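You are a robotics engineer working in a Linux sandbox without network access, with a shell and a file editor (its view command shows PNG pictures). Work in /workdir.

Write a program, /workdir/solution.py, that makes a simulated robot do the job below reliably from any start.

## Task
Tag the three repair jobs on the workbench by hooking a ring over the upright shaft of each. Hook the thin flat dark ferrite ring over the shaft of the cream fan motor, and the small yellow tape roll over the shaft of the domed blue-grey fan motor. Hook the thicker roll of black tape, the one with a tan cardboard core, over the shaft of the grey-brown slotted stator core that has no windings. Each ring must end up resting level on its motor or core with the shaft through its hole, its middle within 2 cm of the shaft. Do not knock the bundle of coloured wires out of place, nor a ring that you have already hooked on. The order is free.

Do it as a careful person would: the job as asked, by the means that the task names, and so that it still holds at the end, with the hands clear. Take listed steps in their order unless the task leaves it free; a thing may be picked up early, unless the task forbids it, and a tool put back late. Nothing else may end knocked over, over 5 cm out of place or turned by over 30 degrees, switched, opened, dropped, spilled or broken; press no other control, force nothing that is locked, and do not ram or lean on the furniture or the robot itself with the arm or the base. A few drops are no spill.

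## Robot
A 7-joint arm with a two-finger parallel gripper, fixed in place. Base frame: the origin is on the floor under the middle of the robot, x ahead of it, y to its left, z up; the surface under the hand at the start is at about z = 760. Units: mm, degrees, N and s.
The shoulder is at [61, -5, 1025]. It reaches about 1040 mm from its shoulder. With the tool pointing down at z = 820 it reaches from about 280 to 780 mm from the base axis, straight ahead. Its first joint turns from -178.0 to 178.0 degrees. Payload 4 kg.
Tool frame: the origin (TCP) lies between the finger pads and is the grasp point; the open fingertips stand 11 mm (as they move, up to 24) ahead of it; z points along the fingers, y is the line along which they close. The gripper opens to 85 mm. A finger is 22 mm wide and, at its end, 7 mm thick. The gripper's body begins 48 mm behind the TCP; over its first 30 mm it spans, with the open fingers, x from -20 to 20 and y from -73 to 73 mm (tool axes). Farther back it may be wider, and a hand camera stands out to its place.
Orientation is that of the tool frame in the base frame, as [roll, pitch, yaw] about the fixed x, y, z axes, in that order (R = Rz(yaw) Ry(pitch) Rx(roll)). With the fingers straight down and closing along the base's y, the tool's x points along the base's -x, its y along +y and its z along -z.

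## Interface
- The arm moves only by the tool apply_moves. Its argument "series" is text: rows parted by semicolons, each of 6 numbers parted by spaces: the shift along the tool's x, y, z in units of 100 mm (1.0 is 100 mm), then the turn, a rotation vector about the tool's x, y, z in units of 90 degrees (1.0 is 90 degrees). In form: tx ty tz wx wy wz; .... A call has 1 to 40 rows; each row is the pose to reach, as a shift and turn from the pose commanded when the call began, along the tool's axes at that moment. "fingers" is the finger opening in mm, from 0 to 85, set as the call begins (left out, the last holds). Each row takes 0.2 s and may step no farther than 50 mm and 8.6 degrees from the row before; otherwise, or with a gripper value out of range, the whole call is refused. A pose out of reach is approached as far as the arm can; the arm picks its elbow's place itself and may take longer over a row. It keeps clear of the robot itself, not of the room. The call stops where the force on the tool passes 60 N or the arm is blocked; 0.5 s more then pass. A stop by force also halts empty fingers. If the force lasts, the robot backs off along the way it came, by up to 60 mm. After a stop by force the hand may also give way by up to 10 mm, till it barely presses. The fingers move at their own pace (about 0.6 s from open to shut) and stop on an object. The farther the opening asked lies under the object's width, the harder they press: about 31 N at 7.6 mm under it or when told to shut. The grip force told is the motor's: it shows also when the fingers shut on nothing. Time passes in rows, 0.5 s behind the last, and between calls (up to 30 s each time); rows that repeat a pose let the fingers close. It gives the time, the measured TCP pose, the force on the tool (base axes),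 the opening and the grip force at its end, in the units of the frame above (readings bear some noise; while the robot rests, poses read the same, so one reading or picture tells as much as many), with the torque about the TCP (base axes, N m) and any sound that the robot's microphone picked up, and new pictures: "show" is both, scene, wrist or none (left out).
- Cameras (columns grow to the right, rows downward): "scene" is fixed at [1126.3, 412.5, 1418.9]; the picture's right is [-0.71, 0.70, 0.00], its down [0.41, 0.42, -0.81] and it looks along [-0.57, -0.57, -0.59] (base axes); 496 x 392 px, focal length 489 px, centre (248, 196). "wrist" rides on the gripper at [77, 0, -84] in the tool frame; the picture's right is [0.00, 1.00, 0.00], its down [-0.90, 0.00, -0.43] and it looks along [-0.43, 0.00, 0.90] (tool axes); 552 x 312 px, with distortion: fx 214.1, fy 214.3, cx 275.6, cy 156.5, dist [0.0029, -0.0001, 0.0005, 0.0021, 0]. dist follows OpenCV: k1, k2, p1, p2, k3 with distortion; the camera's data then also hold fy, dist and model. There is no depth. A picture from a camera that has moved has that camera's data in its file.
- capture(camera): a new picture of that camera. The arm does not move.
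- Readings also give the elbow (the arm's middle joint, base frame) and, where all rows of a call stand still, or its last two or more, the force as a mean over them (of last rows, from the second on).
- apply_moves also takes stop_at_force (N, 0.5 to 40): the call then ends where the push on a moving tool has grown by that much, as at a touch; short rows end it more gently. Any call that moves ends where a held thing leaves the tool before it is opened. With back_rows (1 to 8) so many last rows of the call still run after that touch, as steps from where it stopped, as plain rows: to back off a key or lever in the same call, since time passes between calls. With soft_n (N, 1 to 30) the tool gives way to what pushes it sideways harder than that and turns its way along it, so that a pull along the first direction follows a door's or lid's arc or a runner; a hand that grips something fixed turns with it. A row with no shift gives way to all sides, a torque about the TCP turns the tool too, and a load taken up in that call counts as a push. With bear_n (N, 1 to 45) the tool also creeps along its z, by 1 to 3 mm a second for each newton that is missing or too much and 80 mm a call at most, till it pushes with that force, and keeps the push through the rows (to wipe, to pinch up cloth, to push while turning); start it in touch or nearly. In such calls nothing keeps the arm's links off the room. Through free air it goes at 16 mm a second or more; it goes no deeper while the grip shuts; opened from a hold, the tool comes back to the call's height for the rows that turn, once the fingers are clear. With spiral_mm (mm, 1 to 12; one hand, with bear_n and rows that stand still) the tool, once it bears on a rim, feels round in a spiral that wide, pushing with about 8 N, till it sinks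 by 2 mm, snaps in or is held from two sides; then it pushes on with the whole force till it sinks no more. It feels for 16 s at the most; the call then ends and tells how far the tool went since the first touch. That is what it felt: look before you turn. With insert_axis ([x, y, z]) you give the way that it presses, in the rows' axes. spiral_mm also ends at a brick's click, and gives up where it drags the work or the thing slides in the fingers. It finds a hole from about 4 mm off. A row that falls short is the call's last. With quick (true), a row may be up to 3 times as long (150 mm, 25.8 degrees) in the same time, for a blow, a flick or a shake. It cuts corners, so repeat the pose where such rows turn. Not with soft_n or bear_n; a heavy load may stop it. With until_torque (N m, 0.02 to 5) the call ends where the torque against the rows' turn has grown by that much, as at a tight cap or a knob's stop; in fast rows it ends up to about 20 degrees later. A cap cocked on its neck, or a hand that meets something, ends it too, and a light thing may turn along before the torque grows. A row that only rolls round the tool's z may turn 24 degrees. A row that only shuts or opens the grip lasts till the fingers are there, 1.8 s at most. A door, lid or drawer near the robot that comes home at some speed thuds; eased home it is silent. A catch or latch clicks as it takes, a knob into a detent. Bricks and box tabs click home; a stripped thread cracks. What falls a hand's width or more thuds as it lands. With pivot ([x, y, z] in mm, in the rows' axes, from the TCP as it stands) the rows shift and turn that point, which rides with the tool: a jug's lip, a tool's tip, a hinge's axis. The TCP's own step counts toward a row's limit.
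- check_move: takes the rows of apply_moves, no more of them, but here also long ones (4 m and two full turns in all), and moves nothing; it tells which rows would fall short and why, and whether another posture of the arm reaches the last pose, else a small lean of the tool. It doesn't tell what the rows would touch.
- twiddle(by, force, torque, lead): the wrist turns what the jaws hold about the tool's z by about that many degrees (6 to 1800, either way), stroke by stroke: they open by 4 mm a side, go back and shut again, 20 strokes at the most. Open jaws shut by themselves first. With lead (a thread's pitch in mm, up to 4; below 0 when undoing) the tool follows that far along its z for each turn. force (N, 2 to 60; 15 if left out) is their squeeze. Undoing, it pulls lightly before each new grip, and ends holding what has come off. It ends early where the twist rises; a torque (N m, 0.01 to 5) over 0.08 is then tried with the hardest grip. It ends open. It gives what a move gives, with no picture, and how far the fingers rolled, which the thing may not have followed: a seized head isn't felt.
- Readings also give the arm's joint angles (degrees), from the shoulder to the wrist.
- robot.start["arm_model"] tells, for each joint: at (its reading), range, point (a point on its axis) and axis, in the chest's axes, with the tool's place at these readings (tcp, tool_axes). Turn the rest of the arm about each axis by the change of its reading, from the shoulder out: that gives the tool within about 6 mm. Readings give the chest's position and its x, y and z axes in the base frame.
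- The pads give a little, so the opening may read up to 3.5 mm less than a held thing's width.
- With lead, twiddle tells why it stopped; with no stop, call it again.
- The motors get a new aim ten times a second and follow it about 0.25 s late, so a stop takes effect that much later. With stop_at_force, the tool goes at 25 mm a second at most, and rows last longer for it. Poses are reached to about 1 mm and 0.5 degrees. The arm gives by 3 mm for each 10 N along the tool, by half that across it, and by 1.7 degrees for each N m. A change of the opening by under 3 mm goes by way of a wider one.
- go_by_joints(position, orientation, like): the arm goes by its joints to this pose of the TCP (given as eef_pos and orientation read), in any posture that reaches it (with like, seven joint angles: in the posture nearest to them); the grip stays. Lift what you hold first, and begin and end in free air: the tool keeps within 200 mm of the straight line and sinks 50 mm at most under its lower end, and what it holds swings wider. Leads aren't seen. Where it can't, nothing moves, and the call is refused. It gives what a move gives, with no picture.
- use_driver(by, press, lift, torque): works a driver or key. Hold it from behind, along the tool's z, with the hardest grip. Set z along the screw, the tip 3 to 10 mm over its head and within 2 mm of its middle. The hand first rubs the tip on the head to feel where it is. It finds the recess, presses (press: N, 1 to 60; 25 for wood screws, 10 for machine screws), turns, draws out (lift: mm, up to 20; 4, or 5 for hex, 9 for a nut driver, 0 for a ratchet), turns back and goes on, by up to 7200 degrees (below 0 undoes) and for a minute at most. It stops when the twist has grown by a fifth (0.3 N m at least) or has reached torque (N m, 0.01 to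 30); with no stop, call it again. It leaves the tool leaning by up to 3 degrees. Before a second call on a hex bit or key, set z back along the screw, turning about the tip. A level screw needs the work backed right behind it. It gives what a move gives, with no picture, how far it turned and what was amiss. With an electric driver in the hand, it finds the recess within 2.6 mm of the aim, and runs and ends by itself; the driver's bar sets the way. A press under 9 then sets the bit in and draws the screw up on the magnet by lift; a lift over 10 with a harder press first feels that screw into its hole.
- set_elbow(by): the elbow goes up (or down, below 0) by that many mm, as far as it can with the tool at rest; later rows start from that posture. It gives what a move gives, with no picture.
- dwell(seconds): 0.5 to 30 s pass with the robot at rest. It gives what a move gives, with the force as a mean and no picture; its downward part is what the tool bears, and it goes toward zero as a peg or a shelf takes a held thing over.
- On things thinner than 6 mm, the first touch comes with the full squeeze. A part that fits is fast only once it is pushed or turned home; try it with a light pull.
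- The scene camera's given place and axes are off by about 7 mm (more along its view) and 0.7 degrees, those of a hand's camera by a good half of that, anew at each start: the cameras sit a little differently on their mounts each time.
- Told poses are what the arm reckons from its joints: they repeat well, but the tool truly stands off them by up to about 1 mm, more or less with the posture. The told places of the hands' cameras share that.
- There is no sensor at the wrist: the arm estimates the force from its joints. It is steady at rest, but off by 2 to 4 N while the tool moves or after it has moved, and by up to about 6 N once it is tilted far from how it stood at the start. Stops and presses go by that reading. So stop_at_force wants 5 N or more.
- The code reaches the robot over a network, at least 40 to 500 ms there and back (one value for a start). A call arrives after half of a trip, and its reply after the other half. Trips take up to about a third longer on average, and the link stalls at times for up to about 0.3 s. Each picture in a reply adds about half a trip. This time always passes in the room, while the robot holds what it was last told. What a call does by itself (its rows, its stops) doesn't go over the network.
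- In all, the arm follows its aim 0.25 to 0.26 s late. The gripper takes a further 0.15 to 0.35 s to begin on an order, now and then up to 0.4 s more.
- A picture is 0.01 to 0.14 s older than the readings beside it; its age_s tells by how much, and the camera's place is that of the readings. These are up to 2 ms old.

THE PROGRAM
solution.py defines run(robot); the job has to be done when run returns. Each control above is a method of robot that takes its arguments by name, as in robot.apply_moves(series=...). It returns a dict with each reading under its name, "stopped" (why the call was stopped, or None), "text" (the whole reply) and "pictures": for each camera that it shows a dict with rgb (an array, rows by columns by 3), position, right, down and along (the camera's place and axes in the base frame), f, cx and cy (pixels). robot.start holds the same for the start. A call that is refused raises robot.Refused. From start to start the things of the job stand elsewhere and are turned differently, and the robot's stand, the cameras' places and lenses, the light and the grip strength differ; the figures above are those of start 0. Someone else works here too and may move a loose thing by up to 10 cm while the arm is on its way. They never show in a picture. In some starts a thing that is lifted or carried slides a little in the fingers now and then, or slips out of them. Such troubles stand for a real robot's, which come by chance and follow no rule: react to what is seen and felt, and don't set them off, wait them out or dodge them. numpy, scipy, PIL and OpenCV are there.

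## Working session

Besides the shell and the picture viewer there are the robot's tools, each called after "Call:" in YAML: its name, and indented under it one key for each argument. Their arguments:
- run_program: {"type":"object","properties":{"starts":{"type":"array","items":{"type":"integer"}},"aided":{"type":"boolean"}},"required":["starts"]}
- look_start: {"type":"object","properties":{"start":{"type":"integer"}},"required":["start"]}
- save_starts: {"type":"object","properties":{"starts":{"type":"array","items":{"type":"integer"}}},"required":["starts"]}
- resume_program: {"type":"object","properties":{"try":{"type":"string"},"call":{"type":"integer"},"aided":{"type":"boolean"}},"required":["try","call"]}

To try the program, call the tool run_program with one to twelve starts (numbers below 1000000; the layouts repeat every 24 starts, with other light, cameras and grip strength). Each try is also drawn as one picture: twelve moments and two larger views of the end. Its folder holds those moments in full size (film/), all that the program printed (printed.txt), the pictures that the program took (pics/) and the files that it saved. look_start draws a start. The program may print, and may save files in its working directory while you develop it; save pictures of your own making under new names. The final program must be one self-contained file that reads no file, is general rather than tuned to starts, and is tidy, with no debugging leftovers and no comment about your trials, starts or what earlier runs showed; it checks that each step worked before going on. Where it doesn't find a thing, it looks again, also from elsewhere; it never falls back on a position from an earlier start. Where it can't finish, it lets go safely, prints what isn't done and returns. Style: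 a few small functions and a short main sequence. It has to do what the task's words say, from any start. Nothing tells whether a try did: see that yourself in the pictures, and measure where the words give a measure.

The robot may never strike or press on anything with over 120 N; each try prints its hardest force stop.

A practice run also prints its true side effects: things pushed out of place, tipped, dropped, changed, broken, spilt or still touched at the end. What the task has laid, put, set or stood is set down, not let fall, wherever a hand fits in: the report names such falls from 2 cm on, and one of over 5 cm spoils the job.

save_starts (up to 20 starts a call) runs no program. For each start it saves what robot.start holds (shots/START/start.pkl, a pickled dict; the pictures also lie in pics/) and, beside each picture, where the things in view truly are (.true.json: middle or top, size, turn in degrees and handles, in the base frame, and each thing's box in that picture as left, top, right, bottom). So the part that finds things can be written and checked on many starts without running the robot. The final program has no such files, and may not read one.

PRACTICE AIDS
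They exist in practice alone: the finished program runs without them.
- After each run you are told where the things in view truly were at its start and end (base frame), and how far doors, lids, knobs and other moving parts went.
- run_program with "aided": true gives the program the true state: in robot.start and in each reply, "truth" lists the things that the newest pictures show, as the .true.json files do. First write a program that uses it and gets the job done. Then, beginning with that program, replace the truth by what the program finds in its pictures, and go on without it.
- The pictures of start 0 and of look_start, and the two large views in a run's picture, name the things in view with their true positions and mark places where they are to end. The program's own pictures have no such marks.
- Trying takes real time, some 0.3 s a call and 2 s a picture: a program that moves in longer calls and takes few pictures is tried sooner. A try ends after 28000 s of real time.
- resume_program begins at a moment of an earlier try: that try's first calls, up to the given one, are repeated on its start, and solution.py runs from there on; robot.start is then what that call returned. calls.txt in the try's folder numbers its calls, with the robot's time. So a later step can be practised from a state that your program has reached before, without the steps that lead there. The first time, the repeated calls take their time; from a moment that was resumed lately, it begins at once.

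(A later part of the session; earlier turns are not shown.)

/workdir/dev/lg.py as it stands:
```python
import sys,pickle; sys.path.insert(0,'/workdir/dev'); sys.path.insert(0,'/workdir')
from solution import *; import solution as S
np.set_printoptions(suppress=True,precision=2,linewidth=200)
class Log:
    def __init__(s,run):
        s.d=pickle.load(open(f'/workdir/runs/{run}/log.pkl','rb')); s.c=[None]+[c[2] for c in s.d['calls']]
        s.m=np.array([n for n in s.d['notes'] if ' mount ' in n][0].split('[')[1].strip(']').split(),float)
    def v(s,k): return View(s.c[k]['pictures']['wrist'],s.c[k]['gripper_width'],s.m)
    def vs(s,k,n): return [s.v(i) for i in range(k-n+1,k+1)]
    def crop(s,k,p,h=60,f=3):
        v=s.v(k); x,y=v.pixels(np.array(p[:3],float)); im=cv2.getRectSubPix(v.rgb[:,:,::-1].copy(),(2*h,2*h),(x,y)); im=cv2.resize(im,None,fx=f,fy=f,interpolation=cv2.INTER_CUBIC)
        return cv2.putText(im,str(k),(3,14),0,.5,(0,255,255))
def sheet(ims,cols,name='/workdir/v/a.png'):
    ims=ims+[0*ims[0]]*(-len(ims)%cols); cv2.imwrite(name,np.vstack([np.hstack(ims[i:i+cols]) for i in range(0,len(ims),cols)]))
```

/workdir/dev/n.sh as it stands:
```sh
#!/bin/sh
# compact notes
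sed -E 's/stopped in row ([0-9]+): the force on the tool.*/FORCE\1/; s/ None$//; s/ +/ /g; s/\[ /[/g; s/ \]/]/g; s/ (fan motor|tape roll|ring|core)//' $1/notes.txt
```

View /workdir/v/a.png

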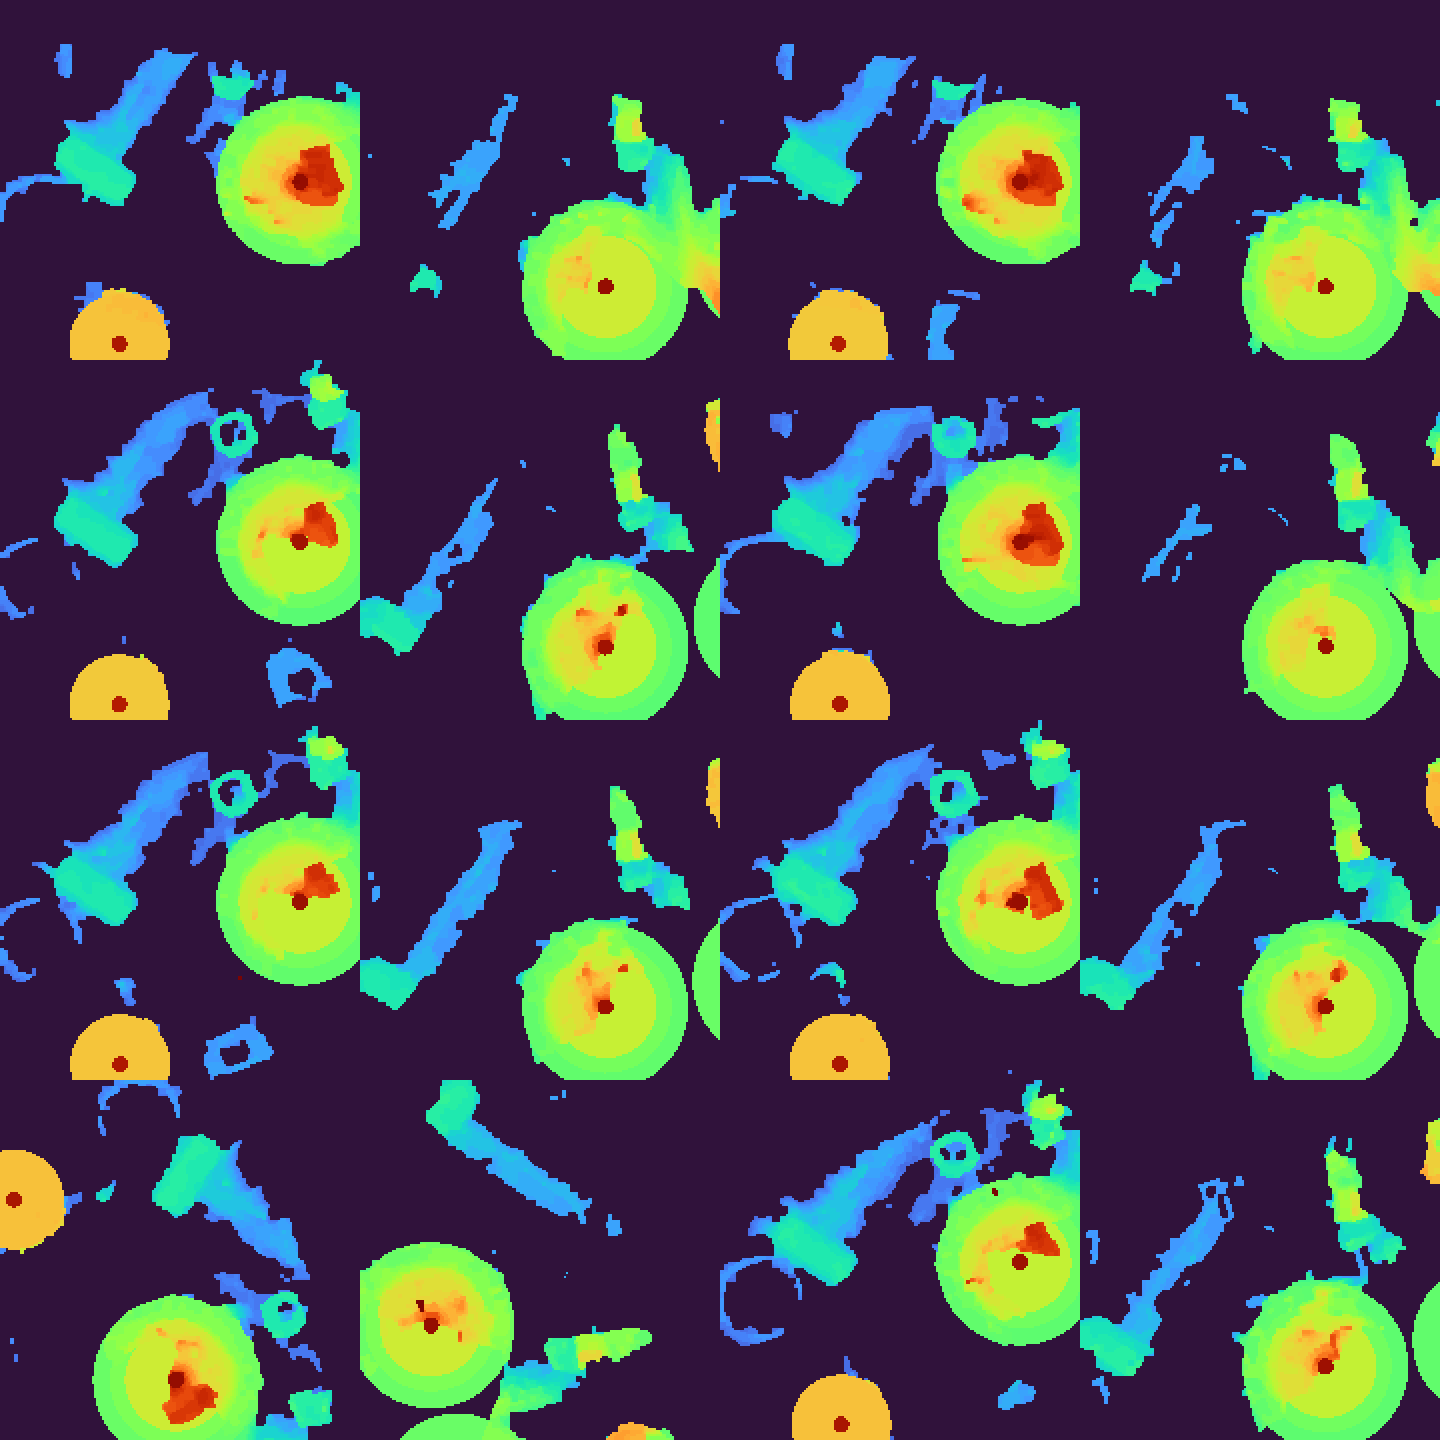

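Call:
run_program:
  starts: [14,23,6,7,8,10,13,16]

```text
start 14: the program ran to its end; ended at 288 s after 106 calls; force stops 0; side effects: none; picture: runs/011_start14/film.png
truly, at the start (base frame, mm): ferrite ring middle [290.0, -755.0, 767.0], turned 0.0 degrees; cream fan motor middle [3.0, -778.0, 809.0], turned 0.0 degrees; yellow tape roll middle [236.0, -860.0, 788.0], turned 0.0 degrees; grey fan motor middle [169.0, -752.0, 809.0], turned 0.0 degrees; insulating tape middle [171.0, -567.0, 772.0], turned 169.0 degrees; bare stator core middle [350.0, -590.0, 830.0], turned 0.0 degrees; lead wire bundle middle [88.0, -798.0, 816.0], turned -72.0 degrees; green motor cover middle [-125.0, -575.0, 778.0], turned 0.0 degrees; grey motor cover middle [5.0, -603.0, 778.0], turned 0.0 degrees
truly, at the end (base frame, mm): ferrite ring middle [3.0, -778.0, 869.0], turned -70.0 degrees; cream fan motor middle [3.0, -778.0, 809.0], turned 0.0 degrees; yellow tape roll middle [173.0, -751.0, 871.0], turned -63.0 degrees; grey fan motor middle [169.0, -752.0, 809.0], turned 0.0 degrees; insulating tape middle [350.0, -590.0, 857.0], turned -175.0 degrees; bare stator core middle [350.0, -590.0, 830.0], turned 0.0 degrees; lead wire bundle middle [88.0, -798.0, 816.0], turned -72.0 degrees; cream motor shaft middle [3.0, -778.0, 868.0], turned to 0.4 degrees (shut 0.0, open 360.0); grey motor shaft middle [154.0, -760.0, 870.0], turned to 0.2 degrees (shut 0.0, open 360.0); grey motor cover middle [5.0, -603.0, 778.0], turned 0.0 degrees; white polybag middle [-151.0, -679.0, 770.0], its own corners [[-183.0, -739.0, 763.0], [-84.0, -724.0, 774.0], [-100.0, -609.0, 773.0], [-221.0, -637.0, 769.0]], 80% lying open; cardboard sheet middle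 [73.0, -661.0, 762.0], turned 0.0 degrees; trade card middle [-2.0, -863.0, 760.0], turned 84.0 degrees; green motor cover middle [-125.0, -575.0, 778.0], turned 0.0 degrees; insulating film offcut middle [139.0, -830.0, 760.0], turned 0.0 degrees; taped mixer shell middle [-1.0, -970.0, 805.0], turned 0.0 degrees
truly, parts that move: grey motor shaft turns from 0 (shut) to 360 (open) degrees: 0.1 at the start, 0.1 to 0.2 on the way, 0.2 at the end; cream motor shaft turns from 0 (shut) to 360 (open) degrees: -0 at the start, -0 to 0.4 on the way, 0.4 at the end; green long-nose pliers handle turns from 2 (shut) to -22 (open) degrees: -0 at the start, -0 to -0 on the way, -0 at the end; paper press lever turns from 0 (shut) to 31 (open) degrees: -0 at the start, -0 to -0 on the way, -0 at the end; red wire stripper handle turns from 10 (shut) to -14 (open) degrees: 0 at the start, 0 to 0 on the way, 0 at the end; test board switch turns from 0 (shut) to 44 (open) degrees: -0 at the start, -0 to -0 on the way, -0 at the end

start 23: the program ran to its end; ended at 265 s after 106 calls; force stops 0; side effects: none; picture: runs/011_start23/film.png
truly, at the start (base frame, mm): ferrite ring middle [755.0, 341.0, 767.0], turned 90.0 degrees; cream fan motor middle [778.0, 53.0, 809.0], turned 90.0 degrees; yellow tape roll middle [860.0, 286.0, 788.0], turned 90.0 degrees; grey fan motor middle [752.0, 219.0, 809.0], turned 90.0 degrees; insulating tape middle [595.0, 205.0, 773.0], turned 45.0 degrees; bare stator core middle [590.0, 400.0, 830.0], turned 90.0 degrees; lead wire bundle middle [798.0, 138.0, 816.0], turned 18.0 degrees; wooden stator holder middle [590.0, 400.0, 788.0], turned 90.0 degrees; blue screw tray middle [505.0, 585.0, 771.0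], turned 90.0 degrees
truly, at the end (base frame, mm): ferrite ring middle [778.0, 53.0, 869.0], turned 13.0 degrees; cream fan motor middle [778.0, 53.0, 809.0], turned 90.0 degrees; yellow tape roll middle [751.0, 223.0, 871.0], turned 30.0 degrees; grey fan motor middle [752.0, 219.0, 809.0], turned 90.0 degrees; insulating tape middle [590.0, 400.0, 857.0], turned 36.0 degrees; bare stator core middle [590.0, 400.0, 830.0], turned 90.0 degrees; lead wire bundle middle [799.0, 139.0, 816.0], turned 19.0 degrees; cream motor shaft middle [778.0, 53.0, 868.0], turned to 0.1 degrees (shut 0.0, open 360.0); grey motor shaft middle [760.0, 204.0, 870.0], turned to -1.1 degrees (shut 0.0, open 360.0); grey motor cover middle [603.0, 55.0, 778.0], turned 90.0 degrees; white polybag middle [679.0, -100.0, 770.0], its own corners [[739.0, -133.0, 763.0], [724.0, -34.0, 773.0], [609.0, -50.0, 773.0], [637.0, -171.0, 769.0]], 80% lying open; cardboard sheet middle [661.0, 123.0, 762.0], turned 90.0 degrees; trade card middle [863.0, 49.0, 760.0], turned 174.0 degrees; green motor cover middle [575.0, -75.0, 778.0], turned 90.0 degrees; taped mixer shell middle [970.0, 49.0, 805.0], turned 90.0 degrees; insulating film offcut middle [830.0, 189.0, 760.0], turned 90.0 degrees
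truly, parts that move: grey motor shaft turns from 0 (shut) to 360 (open) degrees: 0.1 at the start, -1.1 to 0.1 on the way, -1.1 at the end; cream motor shaft turns from 0 (shut) to 360 (open) degrees: -0 at the start, -0 to 0.1 on the way, 0.1 at the end; green long-nose pliers handle turns from 2 (shut) to -22 (open) degrees: -0 at the start, -0 to -0 on the way, -0 at the end; paper press lever turns from 0 (shut) to 31 (open) degrees: -0 at the start, -0 to -0 on the way, -0 at the end; red wire stripper handle turns from 10 (shut) to -14 (open) degrees: 0 at the start, 0 to 0 on the way, 0 at the end; test board switch turns from 0 (shut) to 44 (open) degrees: -0 at the start, -0 to -0 on the way, -0 at the end

start 6: the program ran to its end; ended at 230 s after 93 calls; force stops 0; side effects: none; picture: runs/011_start6/film.png
truly, at the start (base frame, mm): ferrite ring middle [805.0, 41.0, 767.0], turned 90.0 degrees; cream fan motor middle [828.0, -247.0, 809.0], turned 90.0 degrees; yellow tape roll middle [910.0, -14.0, 788.0], turned 90.0 degrees; grey fan motor middle [802.0, -81.0, 809.0], turned 90.0 degrees; insulating tape middle [619.0, -27.0, 772.0], turned -173.0 degrees; bare stator core middle [640.0, 100.0, 830.0], turned 90.0 degrees; lead wire bundle middle [848.0, -162.0, 816.0], turned 18.0 degrees; wooden stator holder middle [640.0, 100.0, 788.0], turned 90.0 degrees; grey motor shaft middle [810.0, -96.0, 870.0], turned to 0.1 degrees (shut 0.0, open 360.0); blue screw tray middle [555.0, 285.0, 771.0], turned 90.0 degrees; grey motor cover middle [653.0, -245.0, 778.0], turned 90.0 degrees
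truly, at the end (base frame, mm): ferrite ring middle [828.0, -247.0, 869.0], turned 144.0 degrees; cream fan motor middle [828.0, -247.0, 809.0], turned 90.0 degrees; yellow tape roll middle [801.0, -77.0, 871.0], turned 19.0 degrees; grey fan motor middle [802.0, -81.0, 809.0], turned 90.0 degrees; insulating tape middle [640.0, 100.0, 857.0], turned 119.0 degrees; bare stator core middle [640.0, 100.0, 830.0], turned 90.0 degrees; lead wire bundle middle [849.0, -162.0, 816.0], turned 18.0 degrees; cream motor shaft middle [828.0, -247.0, 868.0], turned to -1.1 degrees (shut 0.0, open 360.0); grey motor shaft middle [811.0, -96.0, 870.0], turned to 2.1 degrees (shut 0.0, open 360.0); grey motor cover middle [653.0, -245.0, 778.0], turned 90.0 degrees; cardboard sheet middle [711.0, -177.0, 762.0], turned 90.0 degrees; white polybag middle [729.0, -400.0, 770.0], its own corners [[789.0, -433.0, 763.0], [774.0, -334.0, 773.0], [660.0, -350.0, 773.0], [687.0, -471.0, 768.0]], 79% lying open; trade card middle [913.0, -251.0, 760.0], turned 174.0 degrees; green motor cover middle [625.0, -375.0, 778.0], turned 90.0 degrees; insulating film offcut middle [880.0, -111.0, 760.0], turned 90.0 degrees; taped mixer shell middle [1020.0, -251.0, 805.0], turned 90.0 degrees
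truly, parts that move: grey motor shaft turns from 0 (shut) to 360 (open) degrees: 0.1 at the start, 0.1 to 2.1 on the way, 2.1 at the end; cream motor shaft turns from 0 (shut) to 360 (open) degrees: -0 at the start, -1.1 to -0 on the way, -1.1 at the end; green long-nose pliers handle turns from 2 (shut) to -22 (open) degrees: -0 at the start, -0 to -0 on the way, 0 at the end; fan stand spindle turns from 0 (shut) to 360 (open) degrees: -0 at the start, -0 to -0 on the way, -0 at the end; paper press lever turns from 0 (shut) to 31 (open) degrees: -0 at the start, -0 to -0 on the way, -0 at the end; red wire stripper handle turns from 10 (shut) to -14 (open) degrees: 0 at the start, 0 to 0 on the way, 0 at the end; test board switch turns from 0 (shut) to 44 (open) degrees: -0 at the start, -0 to -0 on the way, -0 at the end

start 7: the program ran to its end; ended at 397 s after 177 calls; force stops 0; side effects: none; picture: runs/011_start7/film.png
truly, at the start (base frame, mm): ferrite ring middle [755.0, 291.0, 767.0], turned 90.0 degrees; cream fan motor middle [778.0, 3.0, 809.0], turned 90.0 degrees; yellow tape roll middle [860.0, 236.0, 788.0], turned 90.0 degrees; grey fan motor middle [752.0, 169.0, 809.0], turned 90.0 degrees; insulating tape middle [588.0, 247.0, 772.0], turned -99.0 degrees; bare stator core middle [590.0, 350.0, 830.0], turned 90.0 degrees; lead wire bundle middle [798.0, 88.0, 816.0], turned 18.0 degrees
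truly, at the end (base frame, mm): ferrite ring middle [778.0, 3.0, 869.0], turned 16.0 degrees; cream fan motor middle [778.0, 3.0, 809.0], turned 90.0 degrees; yellow tape roll middle [750.0, 173.0, 871.0], turned 9.0 degrees; grey fan motor middle [752.0, 170.0, 809.0], turned 90.0 degrees; insulating tape middle [590.0, 350.0, 857.0], turned -94.0 degrees; bare stator core middle [590.0, 350.0, 830.0], turned 90.0 degrees; lead wire bundle middle [799.0, 89.0, 816.0], turned 19.0 degrees; cream motor shaft middle [778.0, 3.0, 868.0], turned to 0.4 degrees (shut 0.0, open 360.0); grey motor shaft middle [761.0, 155.0, 870.0], turned to 3.9 degrees (shut 0.0, open 360.0); grey motor cover middle [603.0, 5.0, 778.0], turned 90.0 degrees; white polybag middle [679.0, -150.0, 770.0], its own corners [[739.0, -183.0, 763.0], [724.0, -84.0, 773.0], [610.0, -100.0, 773.0], [637.0, -220.0, 768.0]], 80% lying open; cardboard sheet middle [661.0, 73.0, 762.0], turned 90.0 degrees; trade card middle [863.0, -1.0, 760.0], turned 174.0 degrees; green motor cover middle [575.0, -125.0, 778.0], turned 90.0 degrees; taped mixer shell middle [970.0, -1.0, 805.0], turned 90.0 degrees; insulating film offcut middle [830.0, 139.0, 760.0], turned 90.0 degrees
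truly, parts that move: grey motor shaft turns from 0 (shut) to 360 (open) degrees: 0.1 at the start, 0.1 to 6.6 on the way, 3.9 at the end; cream motor shaft turns from 0 (shut) to 360 (open) degrees: -0 at the start, -0 to 0.4 on the way, 0.4 at the end; green long-nose pliers handle turns from 2 (shut) to -22 (open) degrees: -0 at the start, -0 to -0 on the way, 0 at the end; paper press lever turns from 0 (shut) to 31 (open) degrees: -0 at the start, -0 to -0 on the way, -0 at the end; red wire stripper handle turns from 10 (shut) to -14 (open) degrees: 0 at the start, 0 to 0 on the way, 0 at the end; test board switch turns from 0 (shut) to 44 (open) degrees: -0 at the start, -0 to -0 on the way, -0 at the end; fan stand spindle turns from 0 (shut) to 360 (open) degrees: -0 at the start, -0 to -0 on the way, -0 at the end
Setback: the yellow tape roll does not go down over the shaft
Setback: the fingers missed the black tape roll

start 8: the program ran to its end; ended at 263 s after 106 calls; force stops 0; side effects: none; picture: runs/011_start8/film.png
truly, at the start (base frame, mm): ferrite ring middle [755.0, 291.0, 767.0], turned 90.0 degrees; cream fan motor middle [778.0, 3.0, 809.0], turned 90.0 degrees; yellow tape roll middle [860.0, 236.0, 788.0], turned 90.0 degrees; grey fan motor middle [752.0, 169.0, 809.0], turned 90.0 degrees; insulating tape middle [568.0, 219.0, 772.0], turned -163.0 degrees; bare stator core middle [590.0, 350.0, 830.0], turned 90.0 degrees; lead wire bundle middle [798.0, 88.0, 816.0], turned 18.0 degrees; grey motor cover middle [603.0, 5.0, 778.0], turned 90.0 degrees; green motor cover middle [575.0, -125.0, 778.0], turned 90.0 degrees
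truly, at the end (base frame, mm): ferrite ring middle [778.0, 3.0, 869.0], turned 11.0 degrees; cream fan motor middle [778.0, 3.0, 809.0], turned 90.0 degrees; yellow tape roll middle [750.0, 173.0, 871.0], turned 18.0 degrees; grey fan motor middle [752.0, 169.0, 809.0], turned 90.0 degrees; insulating tape middle [590.0, 350.0, 857.0], turned -156.0 degrees; bare stator core middle [590.0, 350.0, 830.0], turned 90.0 degrees; lead wire bundle middle [799.0, 88.0, 816.0], turned 19.0 degrees; cream motor shaft middle [778.0, 3.0, 868.0], turned to -0.0 degrees (shut 0.0, open 360.0); grey motor shaft middle [760.0, 154.0, 870.0], turned to 2.2 degrees (shut 0.0, open 360.0); grey motor cover middle [603.0, 5.0, 778.0], turned 90.0 degrees; white polybag middle [679.0, -150.0, 770.0], its own corners [[739.0, -184.0, 763.0], [724.0, -83.0, 773.0], [609.0, -100.0, 773.0], [636.0, -221.0, 770.0]], 81% lying open; cardboard sheet middle [661.0, 73.0, 762.0], turned 90.0 degrees; trade card middle [863.0, -1.0, 760.0], turned 174.0 degrees; green motor cover middle [575.0, -125.0, 778.0], turned 90.0 degrees; taped mixer shell middle [970.0, -1.0, 805.0], turned 90.0 degrees; insulating film offcut middle [830.0, 139.0, 760.0], turned 90.0 degrees
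truly, parts that move: grey motor shaft turns from 0 (shut) to 360 (open) degrees: 0.1 at the start, 0.1 to 2.2 on the way, 2.2 at the end; cream motor shaft turns from 0 (shut) to 360 (open) degrees: -0 at the start, -0 to 0.1 on the way, -0 at the end; green long-nose pliers handle turns from 2 (shut) to -22 (open) degrees: -0 at the start, -0 to -0 on the way, 0 at the end; paper press lever turns from 0 (shut) to 31 (open) degrees: -0 at the start, -0 to -0 on the way, -0 at the end; red wire stripper handle turns from 10 (shut) to -14 (open) degrees: 0 at the start, 0 to 0 on the way, 0 at the end; test board switch turns from 0 (shut) to 44 (open) degrees: -0 at the start, -0 to -0 on the way, -0 at the end

start 10: the program ran to its end; ended at 250 s after 93 calls; force stops 0; side effects: none; picture: runs/011_start10/film.png
truly, at the start (base frame, mm): ferrite ring middle [755.0, -109.0, 767.0], turned 90.0 degrees; cream fan motor middle [778.0, -397.0, 809.0], turned 90.0 degrees; yellow tape roll middle [860.0, -164.0, 788.0], turned 90.0 degrees; grey fan motor middle [752.0, -231.0, 809.0], turned 90.0 degrees; insulating tape middle [589.0, -202.0, 772.0], turned -112.0 degrees; bare stator core middle [590.0, -50.0, 830.0], turned 90.0 degrees; lead wire bundle middle [798.0, -312.0, 816.0], turned 18.0 degrees; grey motor cover middle [603.0, -395.0, 778.0], turned 90.0 degrees; cardboard sheet middle [661.0, -327.0, 762.0], turned 90.0 degrees; green motor cover middle [575.0, -525.0, 778.0], turned 90.0 degrees; grey motor shaft middle [760.0, -246.0, 870.0], turned to 0.1 degrees (shut 0.0, open 360.0); cream motor shaft middle [778.0, -397.0, 868.0], turned to -0.0 degrees (shut 0.0, open 360.0); wooden stator holder middle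 [590.0, -50.0, 788.0], turned 90.0 degrees
truly, at the end (base frame, mm): ferrite ring middle [778.0, -397.0, 869.0], turned 140.0 degrees; cream fan motor middle [778.0, -397.0, 809.0], turned 90.0 degrees; yellow tape roll middle [750.0, -227.0, 871.0], turned 1.0 degrees; grey fan motor middle [752.0, -231.0, 809.0], turned 90.0 degrees; insulating tape middle [590.0, -50.0, 857.0], turned -76.0 degrees; bare stator core middle [590.0, -50.0, 830.0], turned 90.0 degrees; lead wire bundle middle [799.0, -312.0, 816.0], turned 18.0 degrees; cream motor shaft middle [778.0, -397.0, 868.0], turned to -0.1 degrees (shut 0.0, open 360.0); grey motor shaft middle [760.0, -246.0, 870.0], turned to -1.1 degrees (shut 0.0, open 360.0); grey motor cover middle [603.0, -395.0, 778.0], turned 90.0 degrees; cardboard sheet middle [661.0, -327.0, 762.0], turned 90.0 degrees; white polybag middle [679.0, -550.0, 770.0], its own corners [[739.0, -583.0, 763.0], [724.0, -484.0, 773.0], [610.0, -500.0, 773.0], [637.0, -621.0, 768.0]], 80% lying open; trade card middle [863.0, -401.0, 760.0], turned 174.0 degrees; green motor cover middle [575.0, -525.0, 778.0], turned 90.0 degrees; insulating film offcut middle [830.0, -261.0, 760.0], turned 90.0 degrees; taped mixer shell middle [970.0, -401.0, 805.0], turned 90.0 degrees
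truly, parts that move: grey motor shaft turns from 0 (shut) to 360 (open) degrees: 0.1 at the start, -1.2 to 0.2 on the way, -1.1 at the end; cream motor shaft turns from 0 (shut) to 360 (open) degrees: -0 at the start, -0.1 to -0 on the way, -0.1 at the end; green long-nose pliers handle turns from 2 (shut) to -22 (open) degrees: -0 at the start, -0 to -0 on the way, -0 at the end; paper press lever turns from 0 (shut) to 31 (open) degrees: -0 at the start, -0 to -0 on the way, -0 at the end; red wire stripper handle turns from 10 (shut) to -14 (open) degrees: 0 at the start, 0 to 0 on the way, 0 at the end; fan stand spindle turns from 0 (shut) to 360 (open) degrees: -0 at the start, -0 to -0 on the way, -0 at the end; test board switch turns from 0 (shut) to 44 (open) degrees: -0 at the start, -0 to -0 on the way, -0 at the end

start 13: the program ran to its end; ended at 224 s after 93 calls; force stops 0; side effects: none; picture: runs/011_start13/film.png
truly, at the start (base frame, mm): ferrite ring middle [755.0, 241.0, 767.0], turned 90.0 degrees; cream fan motor middle [778.0, -47.0, 809.0], turned 90.0 degrees; yellow tape roll middle [860.0, 186.0, 788.0], turned 90.0 degrees; grey fan motor middle [752.0, 119.0, 809.0], turned 90.0 degrees; insulating tape middle [564.0, 105.0, 772.0], turned -38.0 degrees; bare stator core middle [590.0, 300.0, 830.0], turned 90.0 degrees; lead wire bundle middle [798.0, 38.0, 816.0], turned 18.0 degrees; grey motor cover middle [603.0, -45.0, 778.0], turned 90.0 degrees; green motor cover middle [575.0, -175.0, 778.0], turned 90.0 degrees; cardboard sheet middle [661.0, 23.0, 762.0], turned 90.0 degrees; cream motor shaft middle [778.0, -47.0, 868.0], turned to -0.0 degrees (shut 0.0, open 360.0); grey motor shaft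 middle [760.0, 104.0, 870.0], turned to 0.1 degrees (shut 0.0, open 360.0); white polybag middle [679.0, -200.0, 771.0], its own corners [[738.0, -232.0, 763.0], [724.0, -135.0, 773.0], [611.0, -150.0, 773.0], [637.0, -270.0, 768.0]], 78% lying open
truly, at the end (base frame, mm): ferrite ring middle [778.0, -47.0, 869.0], turned -2.0 degrees; cream fan motor middle [778.0, -47.0, 809.0], turned 90.0 degrees; yellow tape roll middle [750.0, 123.0, 871.0], turned 14.0 degrees; grey fan motor middle [752.0, 119.0, 809.0], turned 90.0 degrees; insulating tape middle [590.0, 300.0, 857.0], turned -17.0 degrees; bare stator core middle [590.0, 300.0, 830.0], turned 90.0 degrees; lead wire bundle middle [799.0, 39.0, 816.0], turned 19.0 degrees; cream motor shaft middle [778.0, -47.0, 868.0], turned to -0.3 degrees (shut 0.0, open 360.0); grey motor shaft middle [759.0, 104.0, 870.0], turned to -1.5 degrees (shut 0.0, open 360.0); grey motor cover middle [603.0, -45.0, 778.0], turned 90.0 degrees; white polybag middle [679.0, -200.0, 770.0], its own corners [[739.0, -233.0, 763.0], [724.0, -133.0, 773.0], [609.0, -150.0, 773.0], [637.0, -271.0, 769.0]], 81% lying open; cardboard sheet middle [661.0, 23.0, 762.0], turned 90.0 degrees; trade card middle [863.0, -51.0, 760.0], turned 174.0 degrees; green motor cover middle [575.0, -175.0, 778.0], turned 90.0 degrees; insulating film offcut middle [830.0, 89.0, 760.0], turned 90.0 degrees; taped mixer shell middle [970.0, -51.0, 805.0], turned 90.0 degrees
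truly, parts that move: cream motor shaft turns from 0 (shut) to 360 (open) degrees: -0 at the start, -0.3 to -0 on the way, -0.3 at the end; grey motor shaft turns from 0 (shut) to 360 (open) degrees: 0.1 at the start, -1.5 to 0.2 on the way, -1.5 at the end; green long-nose pliers handle turns from 2 (shut) to -22 (open) degrees: -0 at the start, -0 to -0 on the way, 0 at the end; paper press lever turns from 0 (shut) to 31 (open) degrees: -0 at the start, -0 to -0 on the way, -0 at the end; red wire stripper handle turns from 10 (shut) to -14 (open) degrees: 0 at the start, 0 to 0 on the way, 0 at the end; test board switch turns from 0 (shut) to 44 (open) degrees: -0 at the start, -0 to -0 on the way, -0 at the end; fan stand spindle turns from 0 (shut) to 360 (open) degrees: -0 at the start, -0 to -0 on the way, -0 at the end

start 16: the program ran to its end; ended at 220 s after 93 calls; force stops 0; side effects: none; picture: runs/011_start16/film.png
truly, at the start (base frame, mm): ferrite ring middle [805.0, 40.0, 767.0], turned 90.0 degrees; cream fan motor middle [828.0, -247.0, 809.0], turned 90.0 degrees; yellow tape roll middle [910.0, -14.0, 788.0], turned 90.0 degrees; grey fan motor middle [802.0, -81.0, 809.0], turned 90.0 degrees; insulating tape middle [611.0, -28.0, 772.0], turned 15.0 degrees; bare stator core middle [640.0, 100.0, 830.0], turned 90.0 degrees; lead wire bundle middle [848.0, -162.0, 816.0], turned 18.0 degrees; grey motor cover middle [653.0, -245.0, 778.0], turned 90.0 degrees; green motor cover middle [625.0, -375.0, 778.0], turned 90.0 degrees; cardboard sheet middle [711.0, -177.0, 762.0], turned 90.0 degrees; grey motor shaft middle [810.0, -96.0, 870.0], turned to 0.1 degrees (shut 0.0, open 360.0)
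truly, at the end (base frame, mm): ferrite ring middle [828.0, -247.0, 869.0], turned 139.0 degrees; cream fan motor middle [828.0, -247.0, 809.0], turned 90.0 degrees; yellow tape roll middle [801.0, -77.0, 871.0], turned 16.0 degrees; grey fan motor middle [802.0, -81.0, 809.0], turned 90.0 degrees; insulating tape middle [639.0, 100.0, 857.0], turned 25.0 degrees; bare stator core middle [640.0, 100.0, 830.0], turned 90.0 degrees; lead wire bundle middle [848.0, -162.0, 816.0], turned 18.0 degrees; cream motor shaft middle [828.0, -247.0, 868.0], turned to -0.1 degrees (shut 0.0, open 360.0); grey motor shaft middle [809.0, -97.0, 870.0], turned to -1.6 degrees (shut 0.0, open 360.0); grey motor cover middle [653.0, -245.0, 778.0], turned 90.0 degrees; cardboard sheet middle [711.0, -177.0, 762.0], turned 90.0 degrees; white polybag middle [729.0, -401.0, 770.0], its own corners [[789.0, -434.0, 763.0], [774.0, -334.0, 773.0], [659.0, -350.0, 773.0], [687.0, -471.0, 769.0]], 81% lying open; trade card middle [913.0, -252.0, 760.0], turned 174.0 degrees; green motor cover middle [625.0, -375.0, 778.0], turned 90.0 degrees; insulating film offcut middle [880.0, -111.0, 760.0], turned 90.0 degrees; taped mixer shell middle [1020.0, -251.0, 805.0], turned 90.0 degrees
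truly, parts that move: grey motor shaft turns from 0 (shut) to 360 (open) degrees: 0.1 at the start, -1.6 to 0.1 on the way, -1.6 at the end; cream motor shaft turns from 0 (shut) to 360 (open) degrees: -0 at the start, -0.1 to -0 on the way, -0.1 at the end; green long-nose pliers handle turns from 2 (shut) to -22 (open) degrees: -0 at the start, -0 to -0 on the way, -0 at the end; paper press lever turns from 0 (shut) to 31 (open) degrees: -0 at the start, -0 to -0 on the way, -0 at the end; red wire stripper handle turns from 10 (shut) to -14 (open) degrees: 0 at the start, 0 to 0 on the way, 0 at the end; test board switch turns from 0 (shut) to 44 (open) degrees: -0 at the start, -0 to -0 on the way, -0 at the end
```

```bash
cd /workdir; sh dev/n.sh runs/011_start7 | cut -c1-170 | sed -n 1,200p; python3 - <<'E'
import json,glob
for f in sorted(glob.glob('shots/0/pics/*.true.json'))[:1]:
    d=json.load(open(f)); print(d.keys())
    for t in d['things']:
        if 'grey' in t['name'] or 'yellow' in t['name']: print(t)
E
```

```text
#8 mount [0.41 -3.93 -9.36 -0.36 -0.14 0.22]
#8 find ferrite 0.49 0.94 [755.24 289.91 769.93 -0.39 0.18]
#8 find yellow 0.59 0.99 [860.23 235.12 801.6 1.77 -0.78]
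#8 find black 0.55 0.99 [588.16 246.57 781.21 0.56 -1.]
#8 find cream 0.22 0.72 [778.05 2.73 815.14 -0.01 -0.]
#8 find blue-grey 0.39 0.84 [752.08 168.47 814.75 -0. -0.01]
#8 find stator 0.32 0.85 [590.16 349.59 847.1 0. 0.]
#13 find cream 0.31 0.81 [778.09 2.83 814.54 0. -0.]
#13 beside 0. 0.
#13 placings [[10. 9.35 0.23] [15. 9.6 0.23] [20. 9.35 0.23] [25. 9.1 0.23] [30. 8.85 0.23] [35. 8.6 0.23] [40. 8.35 0.23]]
#18 find ferrite 0.49 0.96 [755.63 289.71 771.47 -0.49 6.61]
#18 grip 3.36 82.61 15. [9.6 0.23]
#18 drag 8.74 [-17.39 20. 35.]
#19 at [753.9 290.8 955.4] [-179.6 -20.1 -17.8] F [-1. -1.2 0.] w 73.2 0.
#20 find ferrite 0.51 0.99 [754.97 289.99 772.03 -1.21 -2.24]
#21 at [753.4 290.1 864.6] [179.6 -20. -17.1] F [-1. -1.2 1.] w 0. 22.2
#22 at [753. 290.5 803.6] [-179.9 -19.8 -17.2] F [1.4 -0.6 2.9] w 0. 22.4
#23 at [752.6 291.2 794.2] [-179.9 -19.8 -17.7] F [1.7 -1.7 2.8] w 0. 22.3
#24 at [715.6 302.6 793.9] [-179.9 -20. -17.8] F [3.2 -2.1 0.6] w 0. 22.2
#31 find ferrite 0.51 0.97 [724.86 299.97 770.89 -1.67 6.]
#31 grip 8.56 74.28 10. [9.35 0.23]
#32 at [714.5 299.6 955.7] [179.8 -10.2 74.1] F [1.5 -0.2 2.5] w 73.2 0.
#33 find ferrite 0.58 0.96 [724.06 299.99 769.76 -0.73 0.21]
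#35 at [724.4 304.1 786.6] [-179.9 -9.9 74.6] F [0.6 -3.4 1.7] w 73.2 0.
#36 at [725.1 303.4 779.6] [-180. -9.9 74.1] F [-0.7 -2.6 4.5] w 73.7 0.1
#38 at [726. 302.1 782.5] [-180. -9.9 74.1] F [1. -1.1 3.] w 62.9 28.9
#41 find ferrite 0.4 0.82 [778.01 3.02 912.55 0.6 5.38]
#41 sight 0.79 [778.21 3.14 813.91 0. -0.]
#43 at [780.8 3.1 883.9] [179.8 -10. 0.3] F [1.1 -1. 1.2] w 62.9 28.4 FORCE22
#43 left -0.09 [0. 0. 0.]
#44 at [781.9 3.2 884.] [-179.9 -9.9 0.3] F [1.6 -0.4 -0.3] w 73.2 0.1
#47 find cream 0.24 0.71 [778.17 2.74 814.43 0. -0.]
#47 find ferrite 0.49 0.81 [778.34 2.45 870.2 1.03 -1.29]
#52 find blue-grey 0.41 0.83 [751.85 168.7 814.68 -0. -0.01]
#52 beside 1102. [-8.61 20.61]
#52 placings [[10. 2.54 -45.98] [15. 5.06 -55.98] [20. 6.46 -60.98] [25. 7.51 -60.98] [30. 7.43 -60.98] [35. 7.37 -65.98] [40. 7.24 -65.98]]
#57 find yellow 0.63 0.98 [859.97 235.15 801.48 2.26 0.44]
#57 grip 8.56 21.38 25. [7.51 -60.98]
#58 at [850.6 232.7 955.4] [179.8 -24.8 21.4] F [0.7 -0.5 0.8] w 53.2 0.2
#59 find yellow 0.56 0.93 [859.86 235.38 801.32 0.41 2.39]
#61 at [857.9 234.1 821.8] [179.8 -25.4 21.5] F [2.8 -1. 2.] w 53.2 0.1
#62 at [856.5 234. 812.] [179.8 -24.9 21.5] F [0.3 -0.6 1.] w 53.2 0.1
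#64 at [855.5 234.1 814.7] [179.8 -24.9 21.5] F [1.6 -0.8 0.3] w 42.9 29.2
#67 find yellow 0.2 0.92 [750.38 171.6 932.32 4.72 0.83]
#67 sight 0.85 [751.86 168.78 814.23 -0. -0.]
#69 at [748.3 176.5 920.8] [-180. -25. -60.8] F [2.6 -2.1 1.5] w 42.4 28.7 FORCE17
#69 left 18.54 [0. 0. 0.]
#71 at [750.4 176.6 920.5] [180. -25. -61.3] F [1.4 -1.5 0.9] w 42.4 28.4 FORCE5
#71 left 18.24 [1.5 0. 0.]
#73 at [748.1 177.9 920.6] [-179.8 -25.3 -60.9] F [1.6 -1.5 1.] w 42.4 29.3 FORCE5
#73 left 18.34 [0. 1.5 0.]
#75 at [747. 176.3 920.9] [180. -24.9 -60.9] F [1. -2.3 0.8] w 42.4 28.9 FORCE5
#75 left 18.64 [-1.5 0. 0.]
#77 at [748.3 175.8 920.8] [180. -24.9 -60.9] F [-0.3 -2.9 0.6] w 42.4 28.8 FORCE5
#77 left 18.54 [-0. -1.5 0.]
#79 at [751.1 176.5 920.4] [179.7 -25.3 -61.2] F [1.2 -2.4 0.5] w 42.4 28.8 FORCE5
#79 left 18.14 [3. 0. 0.]
#81 at [749.4 179.3 921.1] [-179.7 -24.9 -60.9] F [1.5 -2.1 2.] w 42.4 29.3 FORCE5
#81 left 18.84 [1.5 2.6 0.]
#83 at [746.9 179.4 921.] [-179.9 -25.2 -60.9] F [1.2 -2.8 1.2] w 42.4 28.7 FORCE5
#83 left 18.74 [-1.5 2.6 0.]
#85 at [745.3 176.5 920.9] [-180. -24.9 -61.3] F [0.1 -1.9 1.7] w 42.4 28.9 FORCE5
#85 left 18.64 [-3. 0. 0.]
#87 at [747.3 173.5 912.1] [-180. -24.9 -60.8] F [3.5 -2.3 -1.] w 42.4 28.4 FORCE7
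#87 left 9.84 [-1.5 -2.6 0.]
#89 at [749.2 175. 911.1] [-180. -25. -60.8] F [2.3 -0.7 2.7] w 42.4 28.9 FORCE6
#89 left 8.84 [1.5 -2.6 0.]
#93 at [856.3 233.7 820.8] [179.8 -25.2 21.3] F [1.7 -1.5 2.3] w 42.4 29.3 FORCE17
#94 at [855.4 233.9 820.7] [179.8 -25.2 21.2] F [1.8 -1.1 1.4] w 53.7 0.
#100 find blue-grey 0.41 0.83 [751.95 168.87 814.82 -0.01 -0.01]
#100 beside 994. [-12.68 19.31]
#100 placings [[10. 3.81 -45.98] [15. 7.39 -55.98] [20. 7.93 -55.98] [25. 7.81 -55.98] [30. 7.69 -55.98] [35. 7.53 -60.98] [40. 7.44 -60.98]]
#105 find yellow 0.59 0.98 [858.88 233.93 801.75 2.49 1.31]
#105 grip 8.71 21.32 25. [7.81 -55.98]
#106 at [851.4 230.7 954.8] [179.9 -25. 21.] F [0.9 -0.6 2.2] w 53.2 0.
#107 find yellow 0.56 0.95 [858.59 233.97 801.25 1.13 3.19]
#109 at [856.6 233. 822.5] [179.9 -25. 21.5] F [2. 0. 1.6] w 53.2 0.1
#110 at [855.5 232.3 811.7] [179.9 -25. 21.5] F [1.3 -0.5 -0.3] w 53.2 0.1
#112 at [855.5 232.5 814.8] [179.9 -25. 21.5] F [1. -0.4 0.2] w 42.4 28.9
#115 find yellow 0.18 0.82 [749.58 171.87 935.41 0.54 1.35]
#115 sight 0.81 [751.54 168.78 814.15 -0.01 -0.01]
#117 at [748.3 174.6 906.7] [180. -25.4 -55.9] F [0. -1.8 2.8] w 42.4 28.8 FORCE22
#117 left 6.9 [0. 0. 0.]
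#118 at [748. 175.6 907.] [180. -25.4 -55.9] F [-0.3 -1.4 2.8] w 53.7 0.
#121 find blue-grey 0.36 0.84 [752.01 168.92 814.62 -0.01 -0.01]
#121 find yellow 0.46 0.97 [749.63 172.74 885.23 -2.04 0.4]
#126 find stator 0.29 0.83 [590.18 349.62 847.06 0. 0.]
#126 beside 0. 0.
#126 placings [[10. 9.35 33.4] [15. 9.6 33.4] [20. 9.35 33.4] [25. 9.1 33.4] [30. 8.85 33.4] [35. 8.6 33.4] [40. 8.35 33.4]]
#131 find black 0.62 1. [588.3 246.63 781.14 0.88 -1.45]
#131 grip 9.25 60.03 15. [9.6 33.4]
#132 at [589.7 249.1 955.] [-179.9 -15.2 60.] F [0.8 -0.4 1.] w 72.4 0.1
#133 find black 0.61 0.98 [588.11 246.87 781.04 -0.23 0.18]
#135 at [590.1 249.3 796.3] [-179.8 -15.1 59.9] F [1.5 -0.4 2.7] w 72.4 0.1
#136 at [589.1 249.4 786.4] [-179.8 -15.1 59.9] F [1.7 -0.5 1.6] w 72.4 0.1
#138 at [588.6 248.3 790.] [179.8 -14.8 60.] F [0.7 0.3 0.6] w 50.5 0.1
#144 find stator 0.3 0.87 [590.31 349.65 847.05 0. 0.]
#144 beside 0. 0.
#144 placings [[10. 9.35 33.4] [15. 9.6 33.4] [20. 9.35 33.4] [25. 9.1 33.4] [30. 8.85 33.4] [35. 8.6 33.4] [40. 8.35 33.4]]
#149 find black 0. 0.09 [591.84 223.74 779.63 8.17 -1.66]
#149 find black 0.59 0.99 [577.64 163.07 780.76 0.03 -0.53]
#154 find black 0.6 0.99 [577.54 163.2 781.22 0.84 -1.24]
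#154 grip 9.5 27.5 15. [9.6 33.4]
#155 at [580.1 164. 955.3] [-179.9 -15.1 27.4] F [0.7 -1.2 1.2] w 72.4 0.1
#156 find black 0.6 0.99 [577.58 163.19 780.93 0.01 0.34]
#158 at [579.9 164.3 796.4] [179.8 -14.7 27.5] F [1.7 -0.4 2.2] w 72.4 0.1
#159 at [579.7 164.3 786.8] [179.8 -15.2 27.5] F [0.9 -2.7 0.8] w 72.4 0.1
#161 at [579.5 164.2 790.8] [179.8 -15.2 27.5] F [0.4 -1. 0.3] w 61.6 28.4
#164 find black 0.39 0.98 [590.95 349.04 921.57 0. 0.83]
#164 sight 0.87 [590.21 349.56 846.44 0. 0.]
#166 at [592.9 351. 875.7] [179.6 -15.3 33.6] F [0.9 -0.8 0.6] w 61.6 29.2 FORCE28
#166 left 0.42 [0. 0. 0.]
#167 at [592.8 351. 875.7] [179.6 -15.2 33.6] F [1.7 -1.3 -0.1] w 72.4 0.
#170 find stator 0.33 0.87 [590.17 349.5 847.14 0. 0.]
#170 find black 0.49 0.95 [590.85 349.22 866.52 -0.49 0.57]
#172 find stator 0.32 0.88 [590.16 349.55 847.03 0. 0.]
#172 find black 0.49 0.94 [590.83 349.26 866.16 0.04 0.46]
#174 find blue-grey 0.36 0.85 [751.89 168.99 814.68 -0.01 -0.01]
#174 find yellow 0.47 0.96 [749.58 172.76 885.09 -1.88 0.12]
#176 find cream 0.24 0.72 [778.22 2.7 814.59 0.01 0.]
#176 find ferrite 0.49 0.8 [778.41 2.59 870.58 -0.3 -1.22]
#177 cpu 89. 577.9 60.76
dict_keys(['time_s', 'things'])
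{'name': 'yellow tape roll', 'centre': [910.0, -14.0, 788.0], 'size': [43.0, 43.0, 30.0], 'yaw': 90.0, 'tilt': 1, 'foot_top_z': [772.0, 803.0], 'box': [139, 340, 170, 376]}
{'name': 'grey fan motor', 'centre': [802.0, -81.0, 809.0], 'size': [166.0, 166.0, 92.0], 'yaw': 90.0, 'tilt': 0, 'foot_top_z': [763.0, 855.0], 'box': [132, 253, 231, 339]}
{'name': 'grey motor cover', 'centre': [653.0, -245.0, 778.0], 'size': [135.0, 128.0, 31.0], 'yaw': 90.0, 'tilt': 0, 'foot_top_z': [763.0, 794.0], 'box': [154, 196, 226, 241]}
```

View /workdir/runs/011_start7/film.png

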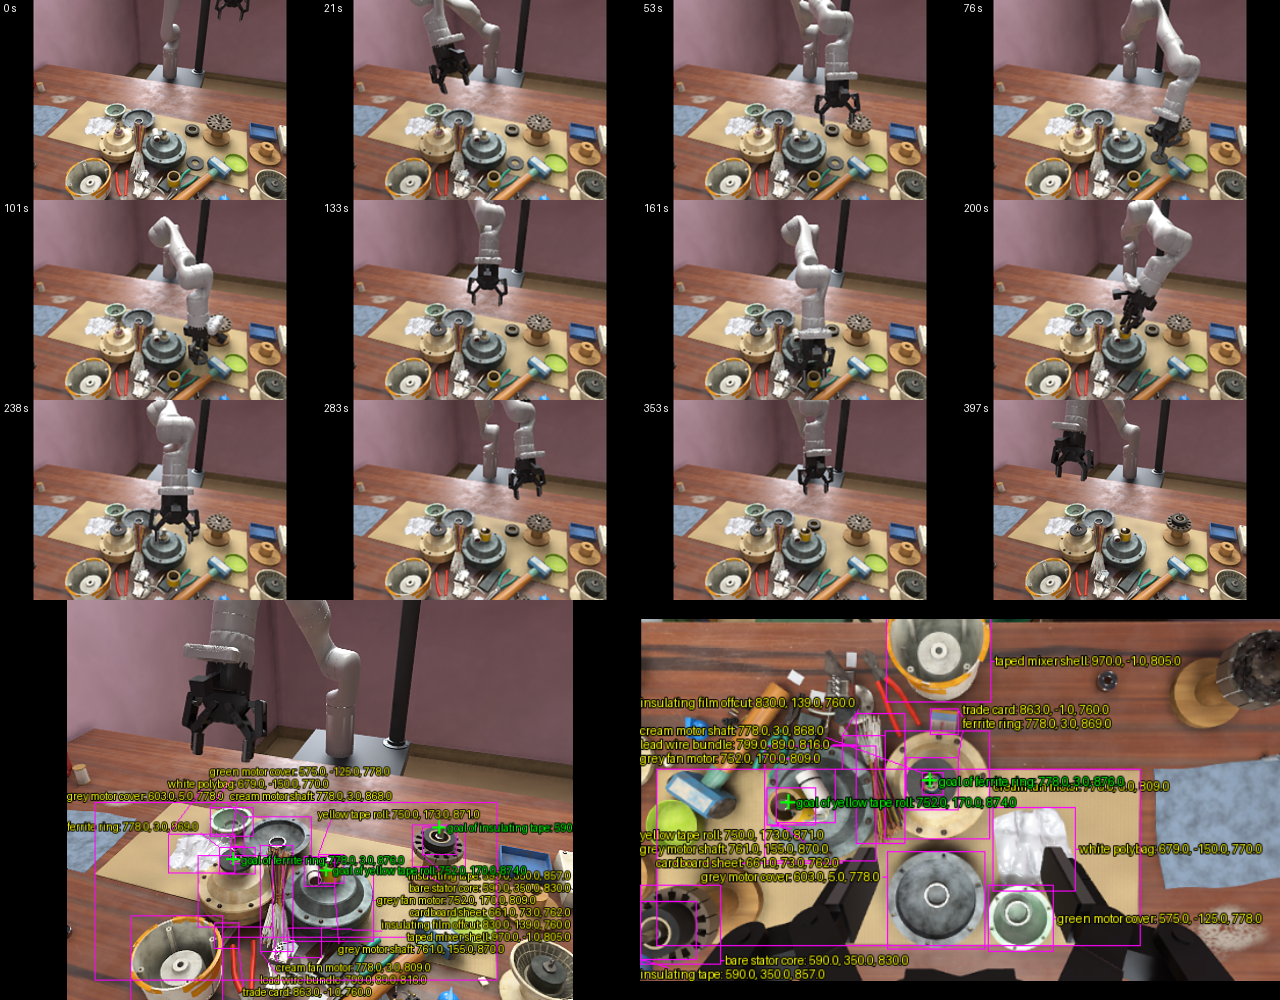

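```bash
cd /workdir; cat > dev/t11.py <<'E'
from lg import *
L=Log('011_start7')
p=[752,169,870]
sheet([L.crop(k,p,40,5) for k in (48,49,50,51,52,67,115,120,121,173,174,96)],4)
E
cd dev; python3 t11.py; cd ..; for s in 14 23 6 8 10 13 16; do echo == $s; sh dev/n.sh runs/011_start$s | grep -E 'left|grip|drag|beside|cpu' | cut -c1-100 | tr '\n' ';'; echo; done
```

```text
== 14
#13 beside 0. 0.;#18 grip -1.35 -73.05 20. [9.35 -94.18];#18 drag 2.69 [-113.05 20. 35.];#31 grip 0.58 -21.57 20. [9.35 -94.18];#31 drag -inf [0. 0. 0.];#43 left 1.05 [0. 0. 0.];#52 beside 1230. [20.49 8.41];#57 grip 5.9 -78.47 30. [6.98 -141.46];#69 left 1.41 [0. 0. 0.];#78 beside 0. 0.;#83 grip 9.6 -78.93 15. [9.6 -63.82];#95 left 0.69 [0. 0. 0.];#106 cpu 61. 399.65 39.67;
== 23
#13 beside 0. 0.;#18 grip 2.95 66.11 15. [9.6 4.28];#18 drag 9.03 [-13.89 20. 35.];#31 grip 8.46 77.68 10. [9.35 4.28];#43 left -0.34 [0. 0. 0.];#52 beside 1671. [-5.02 19.72];#57 grip 4.33 9.68 30. [4.14 -52.08];#69 left 5.42 [0. 0. 0.];#78 beside 1. [-17.99 -28.29];#83 grip 9.35 45.98 15. [9.6 37.06];#95 left 0.69 [0. 0. 0.];#106 cpu 61. 398.19 40.22;
== 6
#13 beside 0. 0.;#18 grip 1.79 -71.88 30. [8.85 -17.8];#18 drag 3.39 [3.12 20. 35.];#30 left 0.44 [0. 0. 0.];#39 beside 1284. [-7.28 19.58];#44 grip 8.31 9. 25. [7.99 -60.93];#56 left 0.72 [0. 0. 0.];#65 beside 5. [-32.38 -0.27];#70 grip 8.8 77.26 15. [9.6 9.79];#82 left 0.66 [0. 0. 0.];#93 cpu 55. 347.86 36.1;
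== 8
#13 beside 0. 0.;#18 grip 0.87 82.69 15. [9.6 0.3];#18 drag 8.1 [-17.31 20. 35.];#31 grip 8.56 74.35 10. [9.35 0.3];#43 left -0.99 [0. 0. 0.];#52 beside 1409. [-6.3 19.75];#57 grip 6.62 11.44 30. [7.24 -60.92];#69 left 6.04 [0. 0. 0.];#78 beside 0. 0.;#83 grip 9.6 23.34 15. [9.6 33.48];#95 left 0.36 [0. 0. 0.];#106 cpu 61. 394.38 42.19;
== 10
#13 beside 0. 0.;#18 grip 7.69 -78.85 25. [9.1 -28.83];#30 left 2.69 [0. 0. 0.];#39 beside 1237. [-8.96 19.92];#44 grip 8.51 23.47 25. [7.95 -63.12];#56 left 4.13 [0. 0. 0.];#65 beside 0. 0.;#70 grip 9.4 -40.78 15. [9.6 -5.27];#82 left 0.51 [0. 0. 0.];#93 cpu 55. 361.97 35.49;
== 13
#13 beside 0. 0.;#18 grip 7.94 89.05 10. [9.35 -3.74];#30 left 1.05 [0. 0. 0.];#39 beside 1194. [-7.73 21.46];#44 grip 8.81 18.05 25. [7.59 -64.93];#56 left 0.5 [0. 0. 0.];#65 beside 0. 0.;#70 grip 9.6 11.73 15. [9.6 29.49];#82 left 0.26 [0. 0. 0.];#93 cpu 55. 332.57 35.36;
== 16
#13 beside 0. 0.;#18 grip 5.33 -71.96 25. [9.1 -17.88];#30 left 0.84 [0. 0. 0.];#39 beside 1424. [-5.62 19.48];#44 grip 8.4 13.95 25. [7.94 -61.];#56 left 4.16 [0. 0. 0.];#65 beside 0. 0.;#70 grip 9.05 -2.99 15. [9.6 9.71];#82 left 0.47 [0. 0. 0.];#93 cpu 55. 332.92 35.29;
```

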